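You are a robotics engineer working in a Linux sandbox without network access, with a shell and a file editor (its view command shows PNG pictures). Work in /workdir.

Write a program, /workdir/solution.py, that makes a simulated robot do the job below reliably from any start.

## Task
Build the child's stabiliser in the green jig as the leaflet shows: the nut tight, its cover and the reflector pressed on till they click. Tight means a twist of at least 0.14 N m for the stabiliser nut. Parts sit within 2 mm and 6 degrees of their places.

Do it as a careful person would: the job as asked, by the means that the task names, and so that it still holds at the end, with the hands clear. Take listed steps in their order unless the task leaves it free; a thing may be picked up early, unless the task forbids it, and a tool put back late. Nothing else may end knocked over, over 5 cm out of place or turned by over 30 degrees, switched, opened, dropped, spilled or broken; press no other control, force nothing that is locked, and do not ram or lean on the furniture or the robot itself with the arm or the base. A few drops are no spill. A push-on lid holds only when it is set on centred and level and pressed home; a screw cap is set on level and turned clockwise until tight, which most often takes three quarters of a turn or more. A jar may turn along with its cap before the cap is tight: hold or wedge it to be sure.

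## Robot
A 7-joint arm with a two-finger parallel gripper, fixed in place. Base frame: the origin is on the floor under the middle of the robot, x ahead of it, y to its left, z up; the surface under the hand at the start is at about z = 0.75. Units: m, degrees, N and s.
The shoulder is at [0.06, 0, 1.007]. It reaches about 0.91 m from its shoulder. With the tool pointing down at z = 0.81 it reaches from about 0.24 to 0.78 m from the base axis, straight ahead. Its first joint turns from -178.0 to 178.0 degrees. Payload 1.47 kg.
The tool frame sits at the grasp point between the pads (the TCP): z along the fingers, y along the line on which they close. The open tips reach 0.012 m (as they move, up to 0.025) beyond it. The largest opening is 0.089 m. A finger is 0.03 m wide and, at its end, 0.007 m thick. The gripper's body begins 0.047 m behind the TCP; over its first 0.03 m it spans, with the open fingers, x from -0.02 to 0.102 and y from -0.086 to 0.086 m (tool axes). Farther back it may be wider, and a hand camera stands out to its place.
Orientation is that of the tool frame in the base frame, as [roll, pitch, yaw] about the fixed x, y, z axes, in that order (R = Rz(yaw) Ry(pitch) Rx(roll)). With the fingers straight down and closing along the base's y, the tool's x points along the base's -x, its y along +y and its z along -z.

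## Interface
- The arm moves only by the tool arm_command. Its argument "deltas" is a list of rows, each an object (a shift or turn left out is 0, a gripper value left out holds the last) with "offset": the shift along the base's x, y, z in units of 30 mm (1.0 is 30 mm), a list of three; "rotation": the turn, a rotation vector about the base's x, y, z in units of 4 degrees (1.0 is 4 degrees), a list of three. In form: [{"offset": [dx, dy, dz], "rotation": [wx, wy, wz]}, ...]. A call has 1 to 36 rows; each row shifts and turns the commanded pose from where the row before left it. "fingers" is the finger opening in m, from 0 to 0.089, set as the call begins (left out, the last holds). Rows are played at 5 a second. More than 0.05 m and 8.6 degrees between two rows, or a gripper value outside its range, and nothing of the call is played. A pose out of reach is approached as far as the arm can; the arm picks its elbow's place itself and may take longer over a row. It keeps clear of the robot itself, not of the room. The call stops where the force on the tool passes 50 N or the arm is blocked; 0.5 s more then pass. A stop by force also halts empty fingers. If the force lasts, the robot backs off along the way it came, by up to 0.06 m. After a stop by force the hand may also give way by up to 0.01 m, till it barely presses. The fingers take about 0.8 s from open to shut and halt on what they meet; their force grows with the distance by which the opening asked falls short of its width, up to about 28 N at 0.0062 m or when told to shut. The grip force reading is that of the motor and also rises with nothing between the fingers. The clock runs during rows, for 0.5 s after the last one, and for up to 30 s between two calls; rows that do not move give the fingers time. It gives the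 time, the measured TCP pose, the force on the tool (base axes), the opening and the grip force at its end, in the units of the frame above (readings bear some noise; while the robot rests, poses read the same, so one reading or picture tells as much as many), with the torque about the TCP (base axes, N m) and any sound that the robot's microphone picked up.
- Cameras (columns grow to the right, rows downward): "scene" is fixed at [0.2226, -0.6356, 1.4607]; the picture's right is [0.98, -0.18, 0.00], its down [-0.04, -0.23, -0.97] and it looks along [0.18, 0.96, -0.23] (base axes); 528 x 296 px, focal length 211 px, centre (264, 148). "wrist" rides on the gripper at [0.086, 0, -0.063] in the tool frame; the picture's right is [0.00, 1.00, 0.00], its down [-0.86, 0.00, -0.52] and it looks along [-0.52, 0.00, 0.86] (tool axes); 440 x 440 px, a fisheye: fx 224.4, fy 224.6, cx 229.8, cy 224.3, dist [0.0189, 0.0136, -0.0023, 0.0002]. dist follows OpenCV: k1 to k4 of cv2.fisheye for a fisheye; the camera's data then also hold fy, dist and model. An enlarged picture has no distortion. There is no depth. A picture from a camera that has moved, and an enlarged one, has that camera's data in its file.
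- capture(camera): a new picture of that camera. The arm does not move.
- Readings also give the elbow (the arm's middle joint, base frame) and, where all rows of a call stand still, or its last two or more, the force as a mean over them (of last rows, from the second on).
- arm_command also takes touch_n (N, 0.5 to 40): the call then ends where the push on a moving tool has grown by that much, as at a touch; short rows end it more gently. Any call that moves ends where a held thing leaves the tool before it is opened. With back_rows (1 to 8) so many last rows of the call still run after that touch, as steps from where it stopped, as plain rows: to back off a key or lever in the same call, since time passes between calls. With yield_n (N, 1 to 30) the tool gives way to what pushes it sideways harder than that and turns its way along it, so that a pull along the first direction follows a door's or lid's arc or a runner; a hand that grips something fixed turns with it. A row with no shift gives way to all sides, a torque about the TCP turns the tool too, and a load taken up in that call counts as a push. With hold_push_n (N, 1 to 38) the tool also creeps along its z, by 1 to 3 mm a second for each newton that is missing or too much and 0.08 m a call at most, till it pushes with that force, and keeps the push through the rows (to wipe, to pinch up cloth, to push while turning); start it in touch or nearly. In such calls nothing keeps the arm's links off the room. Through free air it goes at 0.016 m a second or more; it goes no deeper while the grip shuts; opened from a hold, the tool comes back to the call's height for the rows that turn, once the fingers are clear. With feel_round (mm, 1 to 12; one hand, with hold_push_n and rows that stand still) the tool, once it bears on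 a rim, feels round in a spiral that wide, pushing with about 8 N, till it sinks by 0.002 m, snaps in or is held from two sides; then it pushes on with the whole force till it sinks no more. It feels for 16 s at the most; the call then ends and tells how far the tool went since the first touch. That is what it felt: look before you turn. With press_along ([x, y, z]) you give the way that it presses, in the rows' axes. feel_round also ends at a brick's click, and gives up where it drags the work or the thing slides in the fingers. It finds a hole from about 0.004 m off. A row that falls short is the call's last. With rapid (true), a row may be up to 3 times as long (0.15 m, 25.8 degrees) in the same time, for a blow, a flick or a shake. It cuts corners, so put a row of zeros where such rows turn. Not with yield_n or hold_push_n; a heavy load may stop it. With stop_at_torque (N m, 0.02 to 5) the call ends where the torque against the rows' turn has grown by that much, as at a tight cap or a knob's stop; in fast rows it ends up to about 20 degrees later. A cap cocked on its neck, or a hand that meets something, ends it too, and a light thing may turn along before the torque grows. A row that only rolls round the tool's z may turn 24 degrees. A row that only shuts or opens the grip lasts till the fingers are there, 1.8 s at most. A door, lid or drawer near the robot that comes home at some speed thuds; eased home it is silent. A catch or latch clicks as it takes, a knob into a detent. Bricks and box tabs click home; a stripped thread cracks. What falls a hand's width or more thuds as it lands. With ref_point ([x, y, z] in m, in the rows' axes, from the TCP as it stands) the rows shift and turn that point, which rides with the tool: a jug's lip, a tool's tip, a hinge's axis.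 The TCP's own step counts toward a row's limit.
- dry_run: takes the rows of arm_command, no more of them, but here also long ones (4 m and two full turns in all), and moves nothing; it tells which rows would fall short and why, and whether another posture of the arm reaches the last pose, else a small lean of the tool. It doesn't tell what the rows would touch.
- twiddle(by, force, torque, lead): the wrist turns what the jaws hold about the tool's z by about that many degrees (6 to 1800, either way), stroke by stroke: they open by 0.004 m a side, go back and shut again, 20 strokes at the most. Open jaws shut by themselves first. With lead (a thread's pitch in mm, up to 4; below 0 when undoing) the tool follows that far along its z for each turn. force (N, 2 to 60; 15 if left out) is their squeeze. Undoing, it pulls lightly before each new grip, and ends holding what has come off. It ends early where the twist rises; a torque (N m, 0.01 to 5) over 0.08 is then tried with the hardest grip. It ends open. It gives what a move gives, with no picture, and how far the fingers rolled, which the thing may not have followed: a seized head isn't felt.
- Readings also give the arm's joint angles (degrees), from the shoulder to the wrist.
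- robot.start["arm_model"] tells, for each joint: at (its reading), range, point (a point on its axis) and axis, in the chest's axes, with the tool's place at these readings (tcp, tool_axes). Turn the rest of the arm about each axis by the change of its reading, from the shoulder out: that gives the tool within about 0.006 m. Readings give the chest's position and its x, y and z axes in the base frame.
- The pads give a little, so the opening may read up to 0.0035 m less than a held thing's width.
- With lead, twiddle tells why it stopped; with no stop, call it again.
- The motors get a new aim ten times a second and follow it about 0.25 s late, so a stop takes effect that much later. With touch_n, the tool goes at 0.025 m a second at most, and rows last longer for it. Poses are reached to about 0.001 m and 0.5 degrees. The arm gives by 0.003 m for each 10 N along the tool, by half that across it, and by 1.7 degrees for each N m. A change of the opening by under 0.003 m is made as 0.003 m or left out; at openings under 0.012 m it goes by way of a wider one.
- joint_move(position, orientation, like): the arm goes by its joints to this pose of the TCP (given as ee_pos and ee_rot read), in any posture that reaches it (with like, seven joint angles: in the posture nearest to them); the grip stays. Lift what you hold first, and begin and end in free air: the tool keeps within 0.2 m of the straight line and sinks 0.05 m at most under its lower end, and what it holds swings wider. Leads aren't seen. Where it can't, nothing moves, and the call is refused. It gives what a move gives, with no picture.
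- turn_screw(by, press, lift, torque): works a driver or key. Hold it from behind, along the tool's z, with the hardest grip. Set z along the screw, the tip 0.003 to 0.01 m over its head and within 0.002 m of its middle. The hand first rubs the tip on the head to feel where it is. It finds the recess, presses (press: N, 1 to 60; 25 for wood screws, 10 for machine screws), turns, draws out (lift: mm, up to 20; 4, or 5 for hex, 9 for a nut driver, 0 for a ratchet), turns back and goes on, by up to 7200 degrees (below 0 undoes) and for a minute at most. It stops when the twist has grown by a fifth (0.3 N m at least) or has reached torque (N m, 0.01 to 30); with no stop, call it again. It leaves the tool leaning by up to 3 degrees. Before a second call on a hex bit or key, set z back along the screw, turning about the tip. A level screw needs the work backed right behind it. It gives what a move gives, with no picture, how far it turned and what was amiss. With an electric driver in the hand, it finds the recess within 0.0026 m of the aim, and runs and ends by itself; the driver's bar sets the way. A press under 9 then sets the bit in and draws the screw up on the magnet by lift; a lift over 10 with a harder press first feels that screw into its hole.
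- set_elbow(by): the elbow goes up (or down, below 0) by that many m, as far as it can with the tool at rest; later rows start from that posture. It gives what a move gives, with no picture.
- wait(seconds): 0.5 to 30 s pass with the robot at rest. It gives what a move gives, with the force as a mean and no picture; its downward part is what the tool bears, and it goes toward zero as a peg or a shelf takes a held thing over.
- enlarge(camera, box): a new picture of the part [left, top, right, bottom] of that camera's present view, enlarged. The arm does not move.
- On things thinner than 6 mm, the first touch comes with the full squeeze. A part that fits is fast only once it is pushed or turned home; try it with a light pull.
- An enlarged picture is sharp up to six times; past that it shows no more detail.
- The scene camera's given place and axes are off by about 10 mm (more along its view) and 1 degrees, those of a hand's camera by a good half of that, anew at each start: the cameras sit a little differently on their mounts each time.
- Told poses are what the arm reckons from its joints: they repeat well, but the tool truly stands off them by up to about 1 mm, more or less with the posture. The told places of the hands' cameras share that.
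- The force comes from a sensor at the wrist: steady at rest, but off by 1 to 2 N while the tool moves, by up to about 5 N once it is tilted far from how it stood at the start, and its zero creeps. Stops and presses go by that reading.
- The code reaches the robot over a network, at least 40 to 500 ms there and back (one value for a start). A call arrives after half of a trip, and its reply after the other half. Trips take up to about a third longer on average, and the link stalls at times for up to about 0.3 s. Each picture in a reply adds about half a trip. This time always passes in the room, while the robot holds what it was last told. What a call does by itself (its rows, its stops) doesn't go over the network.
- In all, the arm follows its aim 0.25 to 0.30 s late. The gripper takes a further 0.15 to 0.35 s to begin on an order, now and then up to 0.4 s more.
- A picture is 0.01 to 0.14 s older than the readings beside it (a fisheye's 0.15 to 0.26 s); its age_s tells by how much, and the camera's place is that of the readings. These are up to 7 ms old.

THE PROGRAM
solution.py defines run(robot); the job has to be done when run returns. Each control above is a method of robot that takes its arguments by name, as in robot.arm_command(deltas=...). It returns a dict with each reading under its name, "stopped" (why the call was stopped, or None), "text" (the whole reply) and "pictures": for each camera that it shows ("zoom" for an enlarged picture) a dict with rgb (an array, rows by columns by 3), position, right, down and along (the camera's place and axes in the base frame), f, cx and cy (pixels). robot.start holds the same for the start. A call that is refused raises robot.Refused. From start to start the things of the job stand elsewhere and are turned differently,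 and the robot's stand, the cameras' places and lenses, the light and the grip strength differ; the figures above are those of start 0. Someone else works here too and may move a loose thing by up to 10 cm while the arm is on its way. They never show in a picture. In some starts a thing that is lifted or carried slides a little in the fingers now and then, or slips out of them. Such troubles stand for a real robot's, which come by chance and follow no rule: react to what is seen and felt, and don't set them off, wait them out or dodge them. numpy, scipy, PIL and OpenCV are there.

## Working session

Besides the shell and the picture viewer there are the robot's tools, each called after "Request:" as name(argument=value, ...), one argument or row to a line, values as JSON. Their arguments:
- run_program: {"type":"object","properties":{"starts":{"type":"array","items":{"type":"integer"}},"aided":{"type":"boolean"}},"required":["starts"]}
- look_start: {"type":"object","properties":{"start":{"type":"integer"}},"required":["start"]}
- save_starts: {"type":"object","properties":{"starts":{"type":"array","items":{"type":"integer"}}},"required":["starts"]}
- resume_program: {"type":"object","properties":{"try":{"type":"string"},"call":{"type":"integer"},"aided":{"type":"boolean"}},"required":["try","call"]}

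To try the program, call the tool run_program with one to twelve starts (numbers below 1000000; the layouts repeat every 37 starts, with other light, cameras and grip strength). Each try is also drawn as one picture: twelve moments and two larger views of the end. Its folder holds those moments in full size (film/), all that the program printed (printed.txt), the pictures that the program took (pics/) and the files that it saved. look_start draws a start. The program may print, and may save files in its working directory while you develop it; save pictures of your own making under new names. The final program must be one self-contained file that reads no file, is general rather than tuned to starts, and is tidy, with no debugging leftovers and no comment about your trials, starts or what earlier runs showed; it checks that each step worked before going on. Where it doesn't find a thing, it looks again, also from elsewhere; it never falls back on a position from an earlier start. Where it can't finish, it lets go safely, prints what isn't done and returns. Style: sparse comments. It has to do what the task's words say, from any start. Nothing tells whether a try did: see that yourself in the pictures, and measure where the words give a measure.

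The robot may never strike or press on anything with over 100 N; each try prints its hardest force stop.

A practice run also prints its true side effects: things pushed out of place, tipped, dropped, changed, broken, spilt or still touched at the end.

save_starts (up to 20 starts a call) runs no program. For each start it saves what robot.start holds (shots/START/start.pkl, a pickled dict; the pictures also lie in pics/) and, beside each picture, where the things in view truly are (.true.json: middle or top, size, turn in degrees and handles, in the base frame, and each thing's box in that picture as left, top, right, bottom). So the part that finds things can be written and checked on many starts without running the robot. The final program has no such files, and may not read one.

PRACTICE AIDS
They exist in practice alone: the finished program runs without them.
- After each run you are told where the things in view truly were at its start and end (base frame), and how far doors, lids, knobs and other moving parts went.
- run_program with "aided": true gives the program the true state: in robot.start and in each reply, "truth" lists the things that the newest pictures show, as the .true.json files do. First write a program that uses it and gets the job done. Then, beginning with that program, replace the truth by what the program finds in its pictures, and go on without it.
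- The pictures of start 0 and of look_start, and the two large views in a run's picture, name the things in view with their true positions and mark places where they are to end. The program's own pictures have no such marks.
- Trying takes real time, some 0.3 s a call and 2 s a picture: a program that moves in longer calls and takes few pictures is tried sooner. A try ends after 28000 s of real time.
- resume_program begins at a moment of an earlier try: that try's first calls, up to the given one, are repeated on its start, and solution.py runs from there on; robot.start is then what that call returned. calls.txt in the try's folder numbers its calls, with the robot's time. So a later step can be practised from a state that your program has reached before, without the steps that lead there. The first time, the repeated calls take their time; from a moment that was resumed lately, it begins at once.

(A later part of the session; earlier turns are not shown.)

```bash
cd /workdir && cat src/d_site.py src/e_find.py
```

```text
# ---------------------------------------------------------------- the workplace

class Site:
    """What stands where, and how the hand gets round it."""

    def __init__(self, robot):
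        self.arm = Arm(robot)
        self.camera = Camera(self.arm)
        self.level = 750.0
        self.jig = self.leaflet = self.bench_tint = None
        self.loose = []
        self.built = []
        self.stands = []
        self.clutter = self.bulk = np.zeros((0, 3))

    # -- keeping clear

    def screens(self):
        """What may hide a loose part."""
        boxes = [box.at(part.frame) for part in self.built if part.kind is not WHEEL for box in part.kind.boxes]
        return [SHEET.at(self.leaflet * SHEET_SLOPE), POST.at(self.jig)] + boxes

    def obstacles(self, without=()):
        points = [self.leaflet(LEAFLET_POINTS), self.jig(JIG_POINTS), self.bulk] + [box.skin() for box in self.stands]
        return np.vstack(points + [part.points() for part in self.loose + self.built if part not in without])

    def clearance(self, tool, gap, points, load=()):
        """The least distance, up to 25, from the hand and what it holds to the points and the bench."""
        middles, halves = half_hand(round(gap))
        heights = tool(middles)[:, 2] - halves @ np.abs(tool.R[2]) - self.level
        heights[:2] += 10
        least = min(25, heights.min(), norm(points - self.arm.wrist_point(tool)).min(initial=200) - 65)
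        local = tool.local(points)
        near = local[(np.abs(local - (23, 0, -138)) < (105, 105, 185)).all(1)]
        near[:, 1] = np.abs(near[:, 1])
        least = box_distance(near[:, None], middles, halves).min(initial=least)
        for box in load:
            height = tool(box.frame(box.middle))[2] - box.half @ np.abs(tool.R[2] @ box.frame.R) - self.level
            least = min(height, box.distance(local).min(initial=least))
        return least

    def peril(self, tool, box):
        """Grows with the chance that a thing which slips here rolls off the bench."""
        _, inward, height = self.jig.local(tool(box.frame(box.middle)))
        scatter = 12 + max(height - 35, 0)
        return scatter / (scatter + max(inward - BENCH_FRONT, 0))

    def route(self, start, goal, load, points):
        """A way to the goal that rises only where something is in the way, or None. A load is kept low and away from the edge."""
        arm, ends, step = self.arm, [start, goal], 20 if load else 26
        room = [self.clearance(end, arm.gap, points, load) - 1.5 for end in ends]

        def free(pose):
            need = [r + 0.2 * norm((pose.p - end.p)[:2]) + 0.3 * norm(turn_of(pose.R @ end.R.T)) for r, end in zip(room, ends)]
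            if min(norm((pose.p - end.p)[:2]) for end in ends) < 1:
                need = [n - np.clip(r - 2, 0, 14) for n, r in zip(need, room)]
            return (arm.reaches(pose, 16) or min(norm((pose.p - end.p)[:2]) for end in ends) < 30) \
                and self.clearance(pose, arm.gap, points, load) > min(14, *need)

        def lifted(pose, z):
            return pose if any(pose is end and z == end.p[2] for end in ends) else arm.pulled_in(pose.moved(UP * (z - pose.p[2])))

        def lowest(pose):
            floor = min(end.p[2] for end in ends) if load and pose not in ends else pose.p[2]
            return next((z for z in np.arange(floor, self.level + 450, 7) if pose in ends or free(lifted(pose, z))), np.inf)

        ways = []
        for front in (np.inf, 0, -30, -50, -70) if load else (np.inf, 0, -50):
            stops = [start] + [end.moved(self.jig.R[:, 1] * (front - self.jig.local(end.p)[1]))
                               for end in ends if self.jig.local(end.p)[1] > front + 10] + [goal]
            track = [start] + [pose for a, b in zip(stops, stops[1:]) for pose in arm.between(a, b, step)]
            heights, k = np.array([lowest(pose) for pose in track]), np.arange(len(track))
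            heights = (heights - 1.5 * step * np.maximum(np.abs(k - k[:, None]) - 1, 0)).max(1)
            for extra in (0, 15, 40, 80) if np.isfinite(heights).all() else ():
                stops = [start] + [lifted(pose, z + extra) for pose, z in zip(track, heights)] + [goal]
                way = [pose for a, b in zip(stops, stops[1:]) for pose in arm.between(a, b, step + 1, 8.3)]
                if all(free(pose) for pose in way):
                    ways.append((sum(self.peril(pose, load[0]) if load else 4 for pose in way) + (not load) * max(pose.p[2] for pose in way), way))
                    break
        return min(ways, key=lambda way: way[0])[1] if ways else None

    def way_out(self, end, load, points):
        """The poses of a short move from the end to where the hand has room to rise."""
        arm = self.arm
        need = min(self.clearance(end, arm.gap, points, load) - 1.5, 4)
        for length, swing, rise, heading in product((0, 25, 50, 80, 120), (0, 25, -25, 50, -50), (20, 0, 60), range(0, 360, 30)):
            out = arm.pulled_in(Frame(upright(end.p, heading)(length, 0, rise), turn(0, 0, swing) @ end.R))
            if (length or not heading) and arm.reaches(out, 16) \
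                    and all(self.clearance(arm.pulled_in(out.moved(UP * up)), arm.gap, points, load) > 16 for up in range(0, 300, 20)):
                way = arm.between(end, out, 8, 4)
                if all(self.clearance(pose, arm.gap, points, load) > need for pose in way):
                    return [end] + way
        raise Trouble("the hand is hemmed in")

    def way_to(self, goal, load=()):
        points = np.vstack([self.obstacles(), self.clutter])
        if self.clearance(goal, self.arm.gap, points, load) < -0.5:
            raise Trouble("something is in the hand's way")
        way = self.route(self.arm.tool, goal, load, points)
        if way:
            return way
        first, last = (self.way_out(end, load, points) for end in (self.arm.tool, goal))
        way = self.route(first[-1], last[-1], load, points)
        if not way:
            raise Trouble("there is no free way for the hand")
        return first[1:] + way + last[-2::-1]

    def go(self, goal, load=()):
        arm = self.arm
        if not load and arm.tangled():
            arm.shift(UP * max(5, self.level + 330 - arm.tool.p[2]))
            self.swing_over(self.jig(0, -60, 0))
        way = self.way_to(goal, load)
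        rows = 7 if max(tool_angles(pose)[1] for pose in way) > 40 else 34
        for k in range(0, len(way), rows):
            arm.raise_elbow()
            if not arm.follow(way[k:k + rows]):
                break
        if norm(arm.tool.p - goal.p) + norm(turn_of(arm.tool.R @ goal.R.T)) > 8 or arm.reply["stopped"]:
            raise Trouble("the move ended early")

    def viewpoint(self, point, height, aside=(0, 0, 0)):
        """A pose from which the camera looks down on the point."""
        arm, mount, points = self.arm, self.camera.mount, self.obstacles()
        over, options = upright(point + UP * height + aside, bearing(point - arm.shoulder)), []
        for pull, side, roll, tilt in product(range(0, 281, 35), (0, 60, -60), range(-135, 136, 30), (0, 15, 30)):
            eye = over(-pull, side, 0)
            R = tool_frame(eye, over.yaw - roll, tilt).R
            tool = Frame(eye - R @ mount.p, R)
            sight = tool.R.T @ (point - eye)
            off_best = np.degrees(np.arccos(sight @ turn(0, -16, 0)[:, 2] / norm(sight)))
            if off_best < 32 and arm.reaches(tool):
                options.append((pull + 2 * abs(side) + 3 * off_best + 0.3 * abs(arm.wrist_roll(tool) - arm.wrist_roll(arm.tool)), len(options), eye, tool))
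        for screens in (self.screens(), self.screens()[:1]):
            for _, _, eye, tool in sorted(options):
                if not any(box.hides(eye, point, 8) for box in screens) and self.clearance(tool, arm.gap, points) > 20:
                    return tool
        raise Trouble("there is no place to look from")

    # -- finding the jig

    def find_jig(self):
        arm, camera = self.arm, self.camera
        arm.shift(UP * max(5, self.level + 370 - arm.tool.p[2]), fingers=OPEN / 1000)
        first = np.clip(bearing(arm.tool.p - arm.shoulder), -60, 60)
        headings = sorted(np.arange(-100, 101, 40), key=lambda h: abs(h - first))
        for heading in [first] + headings:
            self.swing_over(upright(arm.shoulder, heading)(420, 0, 0))
            plate = spot_jig(camera.wide(), self.level)
            if plate is None:
                continue
            self.swing_over(plate.p)
            wide = camera.wide()
            plate = spot_jig(wide, self.level)
            if plate is None:
                continue
            view = camera.close(plate.p, 125)
            ways = [search(view, jig_shape, spins(plate * upright((-63 * side, 0, 0), 90 - 90 * side), range(-4, 5)), grid_of(12, 1))
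                    for side in (1, -1)]
            sockets = [fit([view], socket_shape, way, (3, 3, 5, 0, 0, 2), (2, 1))[1] for way in ways]
            self.jig = fit([view], jig_shape, ways[int(np.argmax(sockets))], (3, 3, 5, 0, 0, 2), (2, 1))[0]
            if max(sockets) > 0.5:
                self.read_bench(wide)
                self.find_leaflet(wide)
                return
        raise Trouble("the jig was not found")

    def swing_over(self, point):
        out = point - self.arm.shoulder
        spot = upright((*self.arm.shoulder[:2], self.level + 360), bearing(out))(np.clip(np.hypot(*out[:2]) - 60, 340, 520), 0, 0)
        self.arm.swing_to(tool_frame(spot, bearing(out), 20))
        self.arm.rest()

    def read_bench(self, view):
        strip = ground(self.jig(0, -60, 0), self.jig.yaw, 180, 25, 5)
        self.bench_tint = np.median(np.array(tints(view.sample(view.smooth, view.project(strip))))[:, view.shows(strip)], axis=1)

    def find_leaflet(self, view):
        self.leaflet = spot_leaflet(view, self.leaflet or self.jig * upright((60, 120, 0)), self.bench_tint, 130, 27)
        if self.leaflet is None:
            raise Trouble("the leaflet was not found")

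    def calibrate(self):
        """Finds the jig's place and the camera's mount error together, from views all round."""
        views, points = [], self.obstacles()
        stations = [(60, 10, (30, -50, 210), 125), (120, 0, (0, -30, 160), 70), (180, 28, (10, 0, 170), 70),
                    (180, 0, (0, 0, 135), 60), (180, -18, (20, -10, 200), 125), (235, 0, (0, -10, 140), 60),
                    (-50, 0, (-20, -30, 170), 70), (0, 20, (-40, -30, 170), 70)]
        poses = [(tool_frame(self.jig(place), self.jig.yaw + yaw, tilt), radius) for yaw, tilt, place, radius in stations]
        for tool, radius in sorted(poses, key=lambda pose: self.arm.wrist_roll(pose[0])):
            if self.arm.reaches(tool) and self.clearance(tool, self.arm.gap, points) > 22:
                self.go(tool)
                views.append(self.camera.close(self.jig(radius - 55, 0, 12), radius))
        if len(views) < 4:
            raise Trouble("too few views of the jig")
        seen = []
        for view in views:
            way = search(view, jig_shape, spins(self.jig, range(-2, 3)), grid_of(20, 0.8))
            seen.append(fit([view], jig_shape, way, (3, 3, 6, 1, 1, 2), (2.5, 1.2, 0.6))[0])

        def unpack(x):
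            return (self.jig.moved(x[:3]) * upright((0, 0, 0), x[3]), Frame(x[4:7], turn(*x[7:])))

        x = np.zeros(10)
        for reach in (1.0, 0.6, 0.4, 0.3):
            pairs = [match(view, jig_shape, way, reach) for view, way in zip(views, seen)]

            def misses(x):
                jig, error = unpack(x)
                return np.concatenate([softened(miss(jig, view.told * error), reach) * weight
                                       for view, (miss, weight) in zip(views, pairs)] + [x[4:7] / 20, x[7:] / 3])

            x = least_squares(misses, x, method="lm").x
            jig, error = unpack(x)
            for view in views:
                view.eye = view.told * error
            seen = [fit([view], jig_shape, jig, (0.4, 0.4, 0.4, 0, 0, 0), (0.6,))[0] for view in views]
        self.jig, self.camera.error, self.level = jig, error, jig.p[2]
        self.leaflet = self.leaflet.moved(UP * (self.level - self.leaflet.p[2]))
        if np.median([norm(way.p - jig.p) for way in seen]) > 0.8:
            raise Trouble("the views of the jig do not agree")


# ---------------------------------------------------------------- finding the parts

STATIONS = [(-380, 40), (-270, 190), (-250, 10), (-110, -10), (30, -30), (170, -30), (300, -10), (450, 0), (380, 150)]
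FAR_STATIONS = [(560, -20), (540, 150), (-480, 0), (-440, 220)]
STANDS = {WASHER: PEG_BOARD, LEG: LEG_REST}
STAND_HEIGHT = 20.0


class Finder(Site):
    def __init__(self, robot):
        super().__init__(robot)
        self.last_seen = {}
        self.bare = np.zeros((0, 4))
        self.looks = 0
        self.finds = []

    def on_ground(self, points):
        """The points put down on the bench or on what stands there."""
        points = points * (1, 1, 0) + UP * self.level
        heights = self.level + 8 * (PLATE.at(self.jig).distance(points + UP) < 0)
        for wheel in (part.frame.p for part in self.built if part.kind is WHEEL):
            away = norm((points - wheel)[..., :2])
            heights = np.where(away < 56, wheel[2] + np.where(away < RECESS, RECESS_FLOOR, 21), heights)
        return points + UP * (heights - self.level)[..., None]

    def on_stand(self, part):
        return part.kind in STANDS and part.frame.lean < 8 and abs(part.frame.p[2] - self.level - STAND_HEIGHT) < 4 \
            and PLATE.at(self.jig).distance(part.frame.p) > 25

    def note(self, part):
        self.loose.append(part)
        if self.on_stand(part):
            self.stands += [box.at(part.frame) for box in STANDS[part.kind]]

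    def forget(self, part):
        self.loose.remove(part)
        self.last_seen[part.kind] = part.middle

    def known(self):
        """Points on the parts whose places are known, of the wheel only on its tyre."""
        return np.vstack([self.jig(SCREWS)] + [part.frame(part.kind.body[(part.kind is not WHEEL) | (norm(part.kind.body[:, :2]) > 46)])
                                               for part in self.loose + self.built])

    def sight(self, view):
        return Sight(view, self.bench_tint, self.screens())

    def look_from(self, point, height, aside, radius):
        """A picture of the point from above and a shift aside, or None where the hand cannot get."""
        try:
            self.go(self.viewpoint(point, height, aside))
        except Trouble:
            return None
        return self.camera.close(point, radius)

    def look_round(self, point, radius):
        """Pictures of the point from three sides."""
        self.looks += 1
        asides = [upright((0, 0, 0), self.jig.yaw + 120 * k + 50 * self.looks)(70, 0, 0) for k in range(3)]
        return [view for view in (self.look_from(point, 115 + 1.25 * radius, aside, radius) for aside in asides) if view]

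    def look_at(self, part, margin=9):
        return self.camera.close(part.middle, part.kind.size * 1.1 + margin)

    def survey(self, wanted):
        """Looks over the whole bench and lists the loose parts that stand as they are meant to."""
        self.arm.fingers(OPEN)
        views = []
        for station in sorted(STATIONS, reverse=self.jig.local(self.arm.tool.p)[0] > 30):
            views.append(self.look_from(self.jig(*station, 0), 330, np.zeros(3), 175))
            if station[0] == 30 and views[-1]:
                self.find_leaflet(self.camera.wide())
        views = [view for view in views if view]
        if len(views) < 4:
            raise Trouble("too few views of the bench")
        self.leaflet = fit(views, sheet_shape, self.leaflet, (6, 6, 0, 0, 0, 1.5), (8, 4, 2, 1))[0]
        sights = [self.sight(view) for view in views]
        finds = {part: score for kind in dict.fromkeys(wanted) for score, part in self.detect(sights, kind)}
        # From afar, an upturned reflector looks like the cover.
        doubtful = {part for part, score in finds.items() if score < 0.5 or part.kind is COVER}
        for _ in range(4):
            self.take_stock(sorted(finds, key=lambda part: (wanted.index(part.kind), -finds[part])), wanted, sights)
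            try:
                for part in [part for part in self.loose if part in doubtful]:
                    self.measure(part)
                    doubtful.remove(part)
                return
            except Trouble:
                finds = {other: score for other, score in finds.items() if other.kind is not part.kind or norm(other.middle - part.middle) > 20}

    def detect(self, sights, kind):
        spots = ground(self.jig(0, 72, 0), self.jig.yaw, 540, 197, 3 if kind.size > 40 else 1.5)
        found = spot_parts(sights, kind, self.on_ground(spots))
        if kind in STANDS:
            found += [(score * 1.4, frame) for score, frame in spot_parts(sights, kind, spots + UP * STAND_HEIGHT)]
        return [(score, Part(kind, frame)) for score, frame in found]

    def take_stock(self, parts, wanted, sights):
        """Notes the likeliest of the parts, as many as are wanted and no two at one place."""
        self.loose = []
        for part in parts:
            if sum(other.kind is part.kind for other in self.loose) < wanted.count(part.kind) \
                    and all(norm((part.middle - other.middle)[:2]) > (20 if other.kind is part.kind else 12) for other in self.loose + self.built):
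                self.note(part)
        self.map_bench(sights)

    def map_bench(self, sights):
        """Notes how wide the bench is bare at each spot, and what else lies about; big things count as tall."""
        step, self.bulk = 3.0, np.zeros((0, 3))
        known, spots = self.obstacles(), ground(self.jig(0, 90, 0), self.jig.yaw, 540, 215, step)

        def shows_bench(points):
            return np.max([np.prod(sight.read("bench", points), 0) for sight in sights], 0) > 0.5

        def apart(points, others):
            return cKDTree(others[:, :2]).query(points[..., :2])[0]

        bare = cv2.medianBlur(shows_bench(spots).astype(np.uint8), 3)
        under_parts = apart(spots, np.vstack([self.jig.p] + [part.points() for part in self.loose])) < 10
        self.bare = np.dstack([spots, cv2.distanceTransform(bare | under_parts, cv2.DIST_L2, 5) * step])[::3, ::3].reshape(-1, 4)
        clutter, bulk = [], [self.bulk]
        for sight in sights:
            strange = sight.view.sample(sight.beside(known, 10) * sight.maps["no bench"].astype(np.float32), sight.view.project(spots)) > 0.5
            strange &= (self.jig.local(spots)[..., 1] > BENCH_FRONT + 30) & (LEAFLET_FOOT.at(self.leaflet).distance(spots) > 8)
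            _, patches, stats, _ = cv2.connectedComponentsWithStats(cv2.morphologyEx(strange.astype(np.uint8), cv2.MORPH_OPEN, np.ones((4, 4))))
            clutter.append(((patches > 0) & (bare == 0))[::2, ::2])
            big = spots[::2, ::2][((patches > 0) & (stats[patches, 4] * step ** 2 > 2500))[::2, ::2]]
            for height in (20, 50, 80) if len(big) else ():
                points = big + (sight.view.eye.p - big) * height / (sight.view.eye.p[2] - self.level)
                bulk.append(points[~shows_bench(points[None])[0]])
        self.clutter = spots[::2, ::2][np.any(clutter, 0)] + UP * 12
        self.bulk = np.unique(np.round(np.vstack(bulk) / 6), axis=0) * 6

    def free_spots(self, kind):
        """Bare spots well away from other things, the assembly and the bench's edge; the roomy and near ones first."""
        spots, local = self.bare[:, :3], self.jig.local(self.bare[:, :3])
        room = np.minimum(self.bare[:, 3], cKDTree(self.obstacles()[:, :2]).query(spots[:, :2])[0]) - min(kind.size, 45)
        away = norm((spots - self.arm.shoulder)[:, :2])
        cost = norm(spots - self.arm.tool.p) - 12 * np.minimum(room, 45) + 4 * np.maximum(-40 - local[:, 1], 0)
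        cost[(room < 5) | (local[:, 1] < BENCH_FRONT + 50) | (norm(local[:, :2]) < 100 + kind.size) | (away < 330) | (away > 640)] = np.inf
        chosen = []
        while len(chosen) < 6 and np.isfinite(cost.min()):
            chosen.append(spots[cost.argmin()])
            cost[norm(spots - chosen[-1]) < 45] = np.inf
        return chosen

    def seek(self, kind):
        """Looks for a part however it lies, first where it was last seen and then all over the bench.
        A find that has led nowhere before counts for less."""
        self.arm.fingers(OPEN)
        near = self.last_seen.get(kind, self.jig.p) * (1, 1, 0) + UP * self.level
        finds = [(0.33, None)]
        for spot in self.suspects(kind, near):
            part, support = self.locate(kind, spot)
            if part:
                before = sum(norm(part.middle - find) < 6 for find in self.finds)
                finds.append((support - min(0.06 * before, max(0, support - 0.36)), part))
                if finds[-1][0] > (0.4 if kind is WHEEL else 0.5):
                    break
        _, part = max(finds, key=lambda find: find[0])
        if part:
            self.finds.append(part.middle)
            self.note(part)
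        return part

    def suspects(self, kind, near):
        """Goes from view to view and gives each new spot at which something of the part's colour shows."""
        stations = sorted((self.jig(*station, 0) for station in STATIONS + FAR_STATIONS), key=lambda station: norm(station - near))
        tried = []
        for place in [near] * 3 + stations:
            self.looks += 1
            view = self.look_from(place, 330, upright((0, 0, 0), 137 * self.looks)(70, 0, 0), 175)
            spots = blobs(self.sight(view), kind, self.known(), self.level + 8) if view else ()
            spots = [(norm(spot - near) - 150 * main, spot) for spot, main in spots] + [(60, near)] * (kind in self.last_seen)
            for _, spot in sorted(spots, key=lambda spot: spot[0]):
                if self.jig.local(spot)[1] > BENCH_FRONT - 10 and norm((spot - self.arm.shoulder)[:2]) < 900 \
                        and norm(spot - place) < 180 and all(norm(spot - other) > 20 for other in tried):
                    tried.append(spot)
                    yield self.on_ground(spot)

    def locate(self, kind, spot):
        sights = [self.sight(view) for view in self.look_round(spot + UP * 10, kind.size * 1.2 + 30)]
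        frame, support = find_pose(sights, kind, spot, self.known(), self.screens(), self.on_ground) if len(sights) > 1 else (None, 0)
        return frame and Part(kind, frame, fallen=True), support

    def measure(self, part):
        """Takes a close look at a loose part, to find exactly where it is; gives the picture."""
        kind, screens = part.kind, self.screens()
        self.go(self.viewpoint(part.middle + UP * 5, 170))
        view = self.look_at(part, 24 if part.fallen else 18)
        frames, angles = [part.frame], (0,)

        def best_of(frames):
            starts = [search(view, kind.shape, spins(frame, angles, frame(kind.middle)), grid_of(5, 0.3), screens) for frame in frames]
            fits = [fit([view], kind.shape, frame, (2, 2, 0.3, 0, 0, 3 * bool(kind.period)), boxes=screens) for frame in starts]
            return max(fits, key=lambda f: f[1], default=(None, 0))

        if not part.fallen:
            spots = ground(part.middle, 0, 16 + kind.size / 3, 16 + kind.size / 3, 1.0)
            spots = spots * (1, 1, 0) + UP * (self.level + STAND_HEIGHT) if self.on_stand(part) else self.on_ground(spots)
            frames += [frame for _, frame in spot_parts([self.sight(view)], kind, spots)[:1]]
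            angles = {0: (0,), 60: range(0, 60, 4), 360: range(-9, 10)}[kind.period]
        frame, support = best_of(frames)
        if support < (0.33 if part.fallen else kind.bar):
            self.forget(part)
            if part.fallen:  # it may have rolled on
                frame, support = best_of(resting_poses([view], shader([self.sight(view)], kind, self.known()), kind, part.middle, screens, self.on_ground))
            if support < kind.bar:
                raise Trouble(f"the {kind.name} is not where it seemed to be")
            self.note(part)
        part.frame = frame
        return view
```

```bash
cd /workdir && cat src/f_hand.py
```

```text
# ---------------------------------------------------------------- picking and placing

TILTS = (0, 10, -10, 20, -20, 30, 38, 45, 52, 60, 64)
Plan = namedtuple("Plan", "tool gap room rough")


def pad_depth(up, room, across):
    """How deep the fingertips may go past a point with that much room under it, in the tool's axes."""
    return (room - 15 * abs(up[0]) - across * up[0]) / -up[2]


def tilt_of(up):
    return np.degrees(np.arctan2(up[0], -up[2]))


def landings(kind, grip):
    """The leans at which a part that sits so in the hand can be let go, each after its cost; the best first.
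    It drops by as much as the fingertips reach below it."""
    squat, own_tilt = kind.size < kind.width, tilt_of(grip.R[:, 2])
    leans = vec(0, 5, 10, 15, *[29] * int(squat), 90, 100, *range(120, 181, 15))
    tilts = own_tilt - np.sign(own_tilt) * leans
    ups = np.array([np.sin(np.radians(tilts)), 0 * tilts, -np.cos(np.radians(tilts))])
    middles, halves = half_hand(kind.width)
    below = (grip(kind.body) @ ups).min(0) - middles @ ups + halves @ np.abs(ups)
    costs = np.interp(leans, (0, 30, 90, 100, 120), (0, 5 if squat else 15, 20, 25, 65)) + 5 * np.maximum(below.max(0) - 0.5, 0)
    possible = (below[2:].max(0) < 0) & (np.abs(tilts) < 72)
    return sorted(zip(costs[possible], leans[possible]))


def squared(grip, kind, centring=1):
    """The part's frame in the tool once the pads have set it square and drawn it to the middle."""
    pivot, axis = grip(kind.grip), np.cross((0, 1, 0), grip.R[:, 2])
    return spins(grip, (np.degrees(np.arcsin(grip.R[1, 2])),), pivot, axis / norm(axis))[0].moved(-pivot * (0, centring, 0))


class Hand(Finder):
    def __init__(self, robot):
        super().__init__(robot)
        self.held = self.grip = None
        self.best_support = 0.0
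        self.failed_grips = []

    def grips(self, part, rough):
        """The tool frames from which the fingers can close on the part, with their merits.
        A rough grip is only good for moving the part to a better place; the roughest are canted."""
        kind, axis, lean = part.kind, part.frame.R[:, 2], part.frame.lean
        point = part.frame(kind.grip if lean < 135 else UP * (kind.low + 1.2))
        height = max(2.5, point[2] - self.on_ground(point)[2])
        if kind is LEG:
            best, period, offsets = part.frame.yaw + 180, 360, (0, 180)
        elif 12 < lean < 168 and not (rough and lean < 45):
            best, period, offsets = bearing(axis), 180, [half + off for half in (0, 180) for off in (range(-24, 25, 6) if rough else (0,))]
        else:
            best, period, offsets = part.frame.yaw + 30, kind.period * (kind is NUT), range(0, 360, 5 if rough else 10)
        cants = (0, 6, -6, 10, -10, 14, -14) if kind is LEG else (10, -10, 20, -20) if rough > 1 else (0,)
        for offset, tilt, cant in product(offsets, TILTS + (34, 41, 48, 56) * bool(rough), cants):
            R = tool_frame(point, best + offset, tilt, cant).R
            own_tilt, roll = tilt_of(axis @ R), self.arm.wrist_roll(Frame(point, R))
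            merit = -abs(own_tilt) / 2 - abs(tilt) / 10 - abs(roll + 60) / 50 - max(0, abs(roll) - 150) / 4
            merit -= (abs(wrap(offset, period)) / 2 if period else 0) + abs(cant) / 3 + 10 * bool(cant)
            merit -= 12 * sum(norm(turn_of(R @ tool.R.T)) < 18 and norm(tool.p - point) < 60 for tool in self.failed_grips)
            for across in (0, 5, -5, 9, -9, 12, -12) + (14, -14) * bool(rough):
                deepest = min(14, pad_depth(R[2], height - min(1.5, height / 5) - (kind.width / 2 + 12) * abs(R[2, 1]), across))
                if abs(own_tilt) < 66 and lean < 45 and not rough:
                    deepest = min(deepest, pad_depth(axis @ R, kind.grip[2] - kind.low, across))
                if cant:
                    deepest = min(deepest, 2.5 + kind.width / 2 * abs(R[2, 1]))
                options = []
                for depth in {deepest, min(deepest, 4), min(deepest, 2)} if lean > 45 else {deepest}:
                    if depth > (1.5 if rough else 1.8) + kind.width / 2 * abs(R[2, 1]):
                        tool = Frame(point - R @ vec(across, 0, tip_depth(kind.width) - depth), R)
                        costs = [cost for cost, _ in landings(kind, tool.inverse() * part.frame)] if lean > 45 else [0]
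                        options.append((merit + 3 * min(depth, 15 - abs(across), 6) + depth / 4 - abs(across) / 4 - min(costs, default=80), tool))
                yield from sorted(options, key=lambda option: -option[0])[:1]

    def plan_pick(self, part, more=np.zeros((0, 3)), rough=0):
        """The best way to take the part. Where it is hemmed in, the hand stands aside and one closing
        finger sweeps it to the middle."""
        arm, width, slack = self.arm, part.kind.width, 13 * bool(rough)
        points, own = np.vstack([self.obstacles([part]), more]), part.points()
        points = points[points[:, 2] > self.on_ground(part.frame(part.kind.grip))[2] + 0.5]
        points, clutter = (p[norm(p - part.middle) < 420] for p in (points, self.clutter))
        rolls = part.kind is REFLECTOR or part.frame.lean > 12
        sides = (0,) if self.on_stand(part) or rolls and not rough or rough > 1 else (0, 9, -9, 18, -18, 27, -27)
        options = [(merit + spare / 2 - abs(side) / 2 - (8 + 16 * rolls) * (side != 0), tool, side, width + spare + 2 * abs(side))
                   for merit, tool in self.grips(part, rough) if arm.stretch(tool) < 655 for side in sides for spare in ((7, 4) if rough else (14, 7))]
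        best, plan = -np.inf, None
        for merit, tool, side, gap in sorted(options, key=lambda option: -option[0]):
            if merit + 34 <= best:
                break
            tool, need, room = tool.moved(tool.R[:, 1] * side), max(0.4 if rough else 1.2, (best - merit - 10) / 3), 8
            if gap > OPEN or self.clearance(tool, gap, points[::11]) <= need or not arm.reaches(tool, slack):
                continue
            for up, opening in [(0, gap), (0, width), (0, (gap + width) / 2)] + list(product((8, 18, 35, 60, 90), (gap, width))):
                room = min(room, self.clearance(arm.pulled_in(tool.moved(UP * up)), opening, points))
                if room <= need:
                    break
            else:
                merit += 3 * room + 2 * min(self.clearance(tool, gap, clutter), 5)
                if merit > best and arm.reaches(tool.moved(UP * 40), slack) and self.clearance(tool.moved(UP * 4), gap, own) > 1:
                    best, plan = merit, Plan(tool, gap, room, rough)
        return plan

    def best_plan(self, part):
        plan = self.plan_pick(part)
        for rough, wanted_room in ((1, 3), (2, 1.5)):
            if plan is None or plan.room < wanted_room:
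                plan = max(plan, self.plan_pick(part, rough=rough), key=lambda plan: plan.room - plan.rough if plan else -9)
        return plan

    def lower(self, goal, touch=4):
        """Goes gently to the goal; tells whether it got there untouched."""
        near = goal.moved(UP * 4)
        if self.arm.tool.p[2] > near.p[2] + 2 and not self.arm.move(near, step=4.0, touch_n=touch):
            return False
        return self.arm.move(goal, step=1.5, touch_n=touch)

    def pick(self, part):
        """Takes the part up; tells whether the grip is good enough to mount it with."""
        kind, arm = part.kind, self.arm
        above = self.measure(part)
        plan = self.best_plan(part)
        failures = sum(norm(tool.p - part.middle) < 40 for tool in self.failed_grips)
        cramped = plan is None or plan.room < (8 if failures % 4 == 3 else 1.2)
        if cramped and self.drag(part) or plan is None:
            self.failed_grips.append(part.frame)
            self.forget(part)
            self.turn_wheel_under(part)
            raise Trouble(f"the fingers cannot close on the {kind.name} where it lay")
        self.failed_grips.append(plan.tool)
        arm.fingers(plan.gap)
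        self.go(plan.tool.moved(UP * (part.points()[:, 2].max() - part.frame(kind.grip)[2] + 28)))
        self.forget(part)
        seen = self.pinpoint(part, above)
        tool = upright(seen(kind.grip), wrap(seen.yaw - part.frame.yaw) * bool(kind.period)) * plan.tool.moved(-part.frame(kind.grip))
        part.frame = seen
        thin = seen(kind.grip)[2] - self.on_ground(seen(kind.grip))[2] < 4
        if not self.lower(tool.moved(-UP * 7 * thin), 4):
            if arm.tool.p[2] > tool.p[2] + 2.5:
                raise Trouble(f"the fingers met something beside the {kind.name}")
            arm.shift(UP * (0.1 + max(0, tip_depth(kind.width) - tip_depth(arm.gap)) if thin else 1.0))
        grip = arm.tool.inverse() * part.frame
        arm.fingers(0)
        self.held, self.best_support = part, 0.0
        self.grip = grip.moved(-grip(kind.grip) * (0, 1, 0)) if kind is LEG else squared(grip, kind)
        self.check_grip()
        good = not plan.rough and part.frame.lean < 45
        if good:
            self.regauge(5.0 if part.fallen and part.frame.lean > 1 else 0.3)
        on_bolt = self.built and norm((part.frame.p - self.jig.p)[:2]) < 12
        arm.shift(UP * max(20, self.level + 90 - part.frame.p[2] if on_bolt else 0), step=5)
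        self.check_grip()
        self.failed_grips.pop()
        return good

    def plan_drag(self, part):
        """The shut hand's pose behind the part or on top of it and a free way along which to draw it into the open, or None."""
        arm, own, points, options = self.arm, part.points(), self.obstacles([part]), []
        points = points[norm(points - part.middle) < 420]
        walls, tall = (cKDTree(points[points[:, 2] > own[:, 2].min() + height, :size]) for height, size in ((2, 3), (12, 2)))
        clutter = cKDTree(self.clutter[:, :2])

        def presses(point):
            tools = [(abs(tilt) / 10 + abs(cant) / 3, tool_frame(point, yaw, tilt, cant) * Frame((15 * np.sign(tilt), 8 * np.sign(cant), -tip_depth(0))))
                     for yaw, tilt, cant in product(range(0, 360, 15), TILTS, (0, 20, -20, 40, -40))]
            return [tool for _, tool in sorted(tools, key=lambda tool: tool[0] + abs(arm.wrist_roll(tool[1])) / 50) if arm.stretch(tool) < 645]

        for heading, length in product(range(0, 360, 20), (45, 25)):
            way = upright((0, 0, 0), heading)(length, 0, 0)
            rooms = [walls.query(own + way * share)[0].min() for share in (0, 0.2, 0.5, 1)]
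            if min(rooms) > min(rooms[0] - 0.5, 4) and self.jig.local(own + way)[:, 1].min() > BENCH_FRONT + 20:
                end, rear = part.middle + way, -((own - part.middle) @ way).min() / length
                away = norm((end - arm.shoulder)[:2])
                gain = min(tall.query(end[:2])[0], 70) - away / 10 - max(away - 720, 0) + 3 * min(clutter.query(end[:2])[0], part.kind.size + 3)
                for back, bonus in ((rear + 4, 20), (0.6 * rear, 8), (0, 0), (-0.6 * rear, -15)):
                    column = self.on_ground(part.middle - way * back / length) + UP * np.arange(3, 70, 0.5)[:, None]
                    inside = column[part.kind.contains(part.frame.local(column))]
                    point = inside[-1] if len(inside) else column[0] if back > rear else vec(*column[0, :2], own[:, 2].max())
                    options.append((gain + bonus, len(options), point, way))
        for _, _, point, way in sorted(options, reverse=True)[:60]:
            for tool in presses(point):
                poses = [tool.moved(way * share) for share in (0, 1, 0.5)] + [tool.moved(UP * up) for up in (12, 30)]
                if all(self.clearance(pose, 0, points[::7]) > 2 and arm.reaches(pose, 10) for pose in poses) and self.clearance(tool.moved(UP * 2), 0, own) > 0 \
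                        and all(self.clearance(pose, 0, points) > 2.5 for pose in poses + [arm.pulled_in(tool.moved(UP * 60))]):
                    return tool, way
        return None

    def drag(self, part):
        """Tells whether there was a way to draw the part into the open."""
        arm, plan = self.arm, self.plan_drag(part)
        if plan:
            tool, way = plan
            arm.fingers(0)
            self.go(tool.moved(UP * 25))
            self.lower(tool.moved(-UP * 5), 4)
            if arm.tool.p[2] < tool.p[2] + 4:
                arm.play(still(8) + [(way / 20, np.zeros(3))] * 20 + still(2), hold_push_n=6, press_along=DOWN)
            arm.shift(UP * 25, step=8)
        return plan is not None

    def tool_over(self, part, height, gap, yaws):
        """An upright tool with its fingertips that high on the part's axis, turned the way that leaves it most room."""
        points = self.obstacles([part])
        tools = [tool_frame(part.frame(0, 0, height) + UP * tip_depth(gap), yaw) for yaw in yaws]
        tools = [tool for tool in tools if self.arm.reaches(tool) and abs(self.arm.wrist_roll(tool)) < 120]
        if not tools:
            raise Trouble("the hand cannot reach over the assembly")
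        return max(tools, key=lambda tool: min(self.clearance(tool.moved(UP * 10), gap + 9, points), 12)
                   - abs(wrap(tool.yaw - self.jig.yaw - 180)) / 40)

    def turn_wheel_under(self, part):
        """Turns the mounted wheel by its hub, to bring a part that lies in it round to another side."""
        for wheel in (other for other in self.built if other.kind is WHEEL and norm((part.middle - other.frame.p)[:2]) < RECESS):
            tool = self.tool_over(wheel, 27, WHEEL.width, self.jig.yaw + vec(0, 180))
            self.arm.fingers(WHEEL.width + 9)
            self.go(tool.moved(UP * 35))
            if self.lower(tool):
                self.arm.twiddle(by=-50, force=10)

    def pinpoint(self, part, above):
        """The part's frame from the earlier picture and one taken just before the grip."""
        kind, view, screens = part.kind, self.look_at(part, 14), self.screens()
        slack = vec(2, 2, 0.7, 0, 0, 3 * bool(kind.period or part.frame.lean > 12)) + vec(0, 0, 0.5, 1, 1, 0) * (kind is LEG)

        def support(frame):
            return fit([view], kind.shape, frame, slack / 10, (0.4,), screens)[1]

        frame = search(view, kind.shape, [part.frame], grid_of(2.1, 0.15), screens)
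        frame, _ = fit([above, view], kind.shape, frame, slack, (0.7, 0.4, 0.3), screens, prior=part.frame)
        if support(frame) > (0.3 if part.frame.lean > 45 else min(0.55, kind.bar + 0.05)):
            return frame
        # It lies at another height than it seemed, or it has rolled a little.
        ray = (part.middle - above.eye.p) / norm(part.middle - above.eye.p)
        frame = search(view, kind.shape, [part.frame], np.arange(-16, 12, 0.3)[:, None] * ray, screens)
        frame, _ = fit([above, view], kind.shape, frame, slack + (0, 0, 3, 4, 4, 0), (1.5, 1.0, 0.5, 0.3), screens)
        rolled = search(view, kind.shape, [part.frame], grid_of(10, 0.3), screens)
        rolled, _ = fit([view], kind.shape, rolled, slack * (1, 1, 0.3, 1, 1, 3), (0.7, 0.4, 0.3), screens)
        if part.frame.lean > 12 and support(rolled) > max(0.45, support(frame) + 0.1):
            return rolled
        if support(frame) < (0.3 if part.fallen else min(0.45, kind.bar - 0.05)):
            raise Trouble(f"the {kind.name} is no longer where it was")
        return frame

    def holds(self):
        return -4 < self.arm.gap - self.held.kind.width < 2.5

    def check_grip(self):
        if not self.holds():
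            raise Trouble(f"the {self.held.kind.name} is not in the fingers")

    def regauge(self, tilt_slack=0.3):
        """Finds how the part now sits in the fingers."""
        self.check_grip()
        part, kind = self.held, self.held.kind
        part.frame = self.arm.tool * self.grip
        view = self.camera.close(part.frame(25, 0, 4), 46) if kind is LEG else self.look_at(part)
        was, y = view.tool * squared(self.grip, kind, 0), view.tool.R[:, 1]
        axis = was.R[:, 2]
        axes, spin = np.c_[np.cross(y, axis), y, axis], 3 * (kind in (BOLT, NUT, LEG))
        cant, shifts = np.degrees(np.arcsin(self.grip.R[1, 2])), grid_of(2, 0.2, *axes.T[:2])
        if abs(cant) > 3:  # the pads need not set a flat part square
            was = search(view, kind.shape, spins(was, np.linspace(0, -cant, 5), was(kind.grip), axes[:, 0]), shifts)
        frame = search(view, kind.shape, spins(was, range(0, 60, 4) if kind.period == 60 else (0,), axis=axis), shifts)
        slack = (1.5, 0.5, 1.0 if kind is WASHER else 0.15, 2 * (abs(cant) > 3), tilt_slack, spin * (kind is not LEG))
        frame, support = fit([view], kind.shape, frame, slack, (0.6, 0.4, 0.3), axes=axes)
        moved = self.best_support > 0 and norm(frame(kind.grip) - was(kind.grip)) > 1.5
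        if moved or support < max(0.62, 0.85 * self.best_support):
            ray = (was(kind.grip) - view.eye.p) / norm(was(kind.grip) - view.eye.p)
            shifts = np.array([ray * a + np.cross(y, ray) * b for a in range(-12, 19, 2) for b in np.arange(-16, 16, 0.3)])
            slid = search(view, kind.shape, spins(was, range(-40, 41, 4), was(kind.grip), y), shifts)
            slid, slid_support = fit([view], kind.shape, slid, (3, 0.5, 3, 0, 4, spin), (0.6, 0.4, 0.3), axes=axes)
            if slid_support > support + (0.02 if self.best_support else 0.12):
                frame, support = slid, slid_support
        self.best_support = max(self.best_support, support)
        x, y, z = view.tool.local(frame(kind.body)).T
        pinched = (np.abs(x) < 17) & (np.abs(y) > kind.width / 2 - 1.5) & (z < tip_depth(kind.width) + 1)
        if support < max(0.35, 0.68 * self.best_support) or not pinched.any():
            raise Trouble(f"the {kind.name} sits badly in the fingers")
        part.frame, self.grip = frame, view.tool.inverse() * frame

    def tool_for(self, frame):
        return frame * self.grip.inverse()

    def best_of(self, frames, lifts):
        """Of these places for the held part, the one that suits the hand best, or None."""
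        arm, points, options = self.arm, self.obstacles(), []
        for frame in frames:
            tools = [self.tool_for(frame.moved(UP * up)) for up in lifts]
            if all(arm.reaches(tool) for tool in tools):
                room = [self.clearance(tool, arm.gap + 9, points) for tool in tools]
                if min(room) > -0.5:
                    side = abs(wrap(tools[0].yaw - self.jig.yaw - 180))
                    options.append((np.minimum(room, 12).sum() - side / 40, len(options), frame))
        return max(options)[2] if options else None

    def load(self):
        return [box.at(self.grip) for box in self.held.kind.boxes]

    def carry(self, frame):
        self.go(self.tool_for(frame), self.load())

    def release(self):
        """Opens the fingers and gives the part that they held."""
        part, self.held = self.held, None
        part.frame, part.fallen = self.arm.tool * self.grip, False
        self.last_seen[part.kind] = part.middle
        self.arm.fingers(max(self.arm.gap, part.kind.width) + 9)
        return part

    def plan_rest(self):
        """A free place for the held part, as upright as the hand allows, or else lying so that it is easily stood up."""
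        kind, points = self.held.kind, np.vstack([self.obstacles(), self.clutter])
        spots, axis = self.free_spots(kind), -self.grip.R[1] * np.sign(tilt_of(self.grip.R[:, 2]))

        def handy(frame):
            plan = self.plan_pick(Part(kind, frame))
            return plan and plan.room > 5 and self.arm.reaches(plan.tool, -5) and any(cost < 8 for cost, _ in landings(kind, plan.tool.inverse() * frame))

        for (_, lean), spot in product(landings(kind, self.grip), spots):
            R = turn(*axis * lean)
            frame = Frame(spot - R @ kind.middle * (1, 1, 0) - UP * (kind.body @ R[2]).min(), R)
            frames = [frame for frame in spins(frame, range(0, 360, 15), spot)
                      if self.jig.local(frame(kind.body))[:, 1].min() > BENCH_FRONT + 15
                      and min(box.at(frame).distance(points).min() for box in kind.boxes) > 4 and (lean != 90 or handy(frame))]
            frame = self.best_of(frames, (0, 30))
            if frame:
                return frame
        raise Lost(f"the {kind.name} cannot be put down")

    def put_down(self):
        frame = self.plan_rest()
        self.carry(frame.moved(UP * 18))
        self.lower(self.tool_for(frame.moved(-UP * 15)), 3)
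        part = self.release()
        self.arm.rest()
        self.arm.shift(UP * 45, step=10)
        if frame.lean < 12:
            self.note(Part(part.kind, upright(frame.p, frame.yaw)))
```

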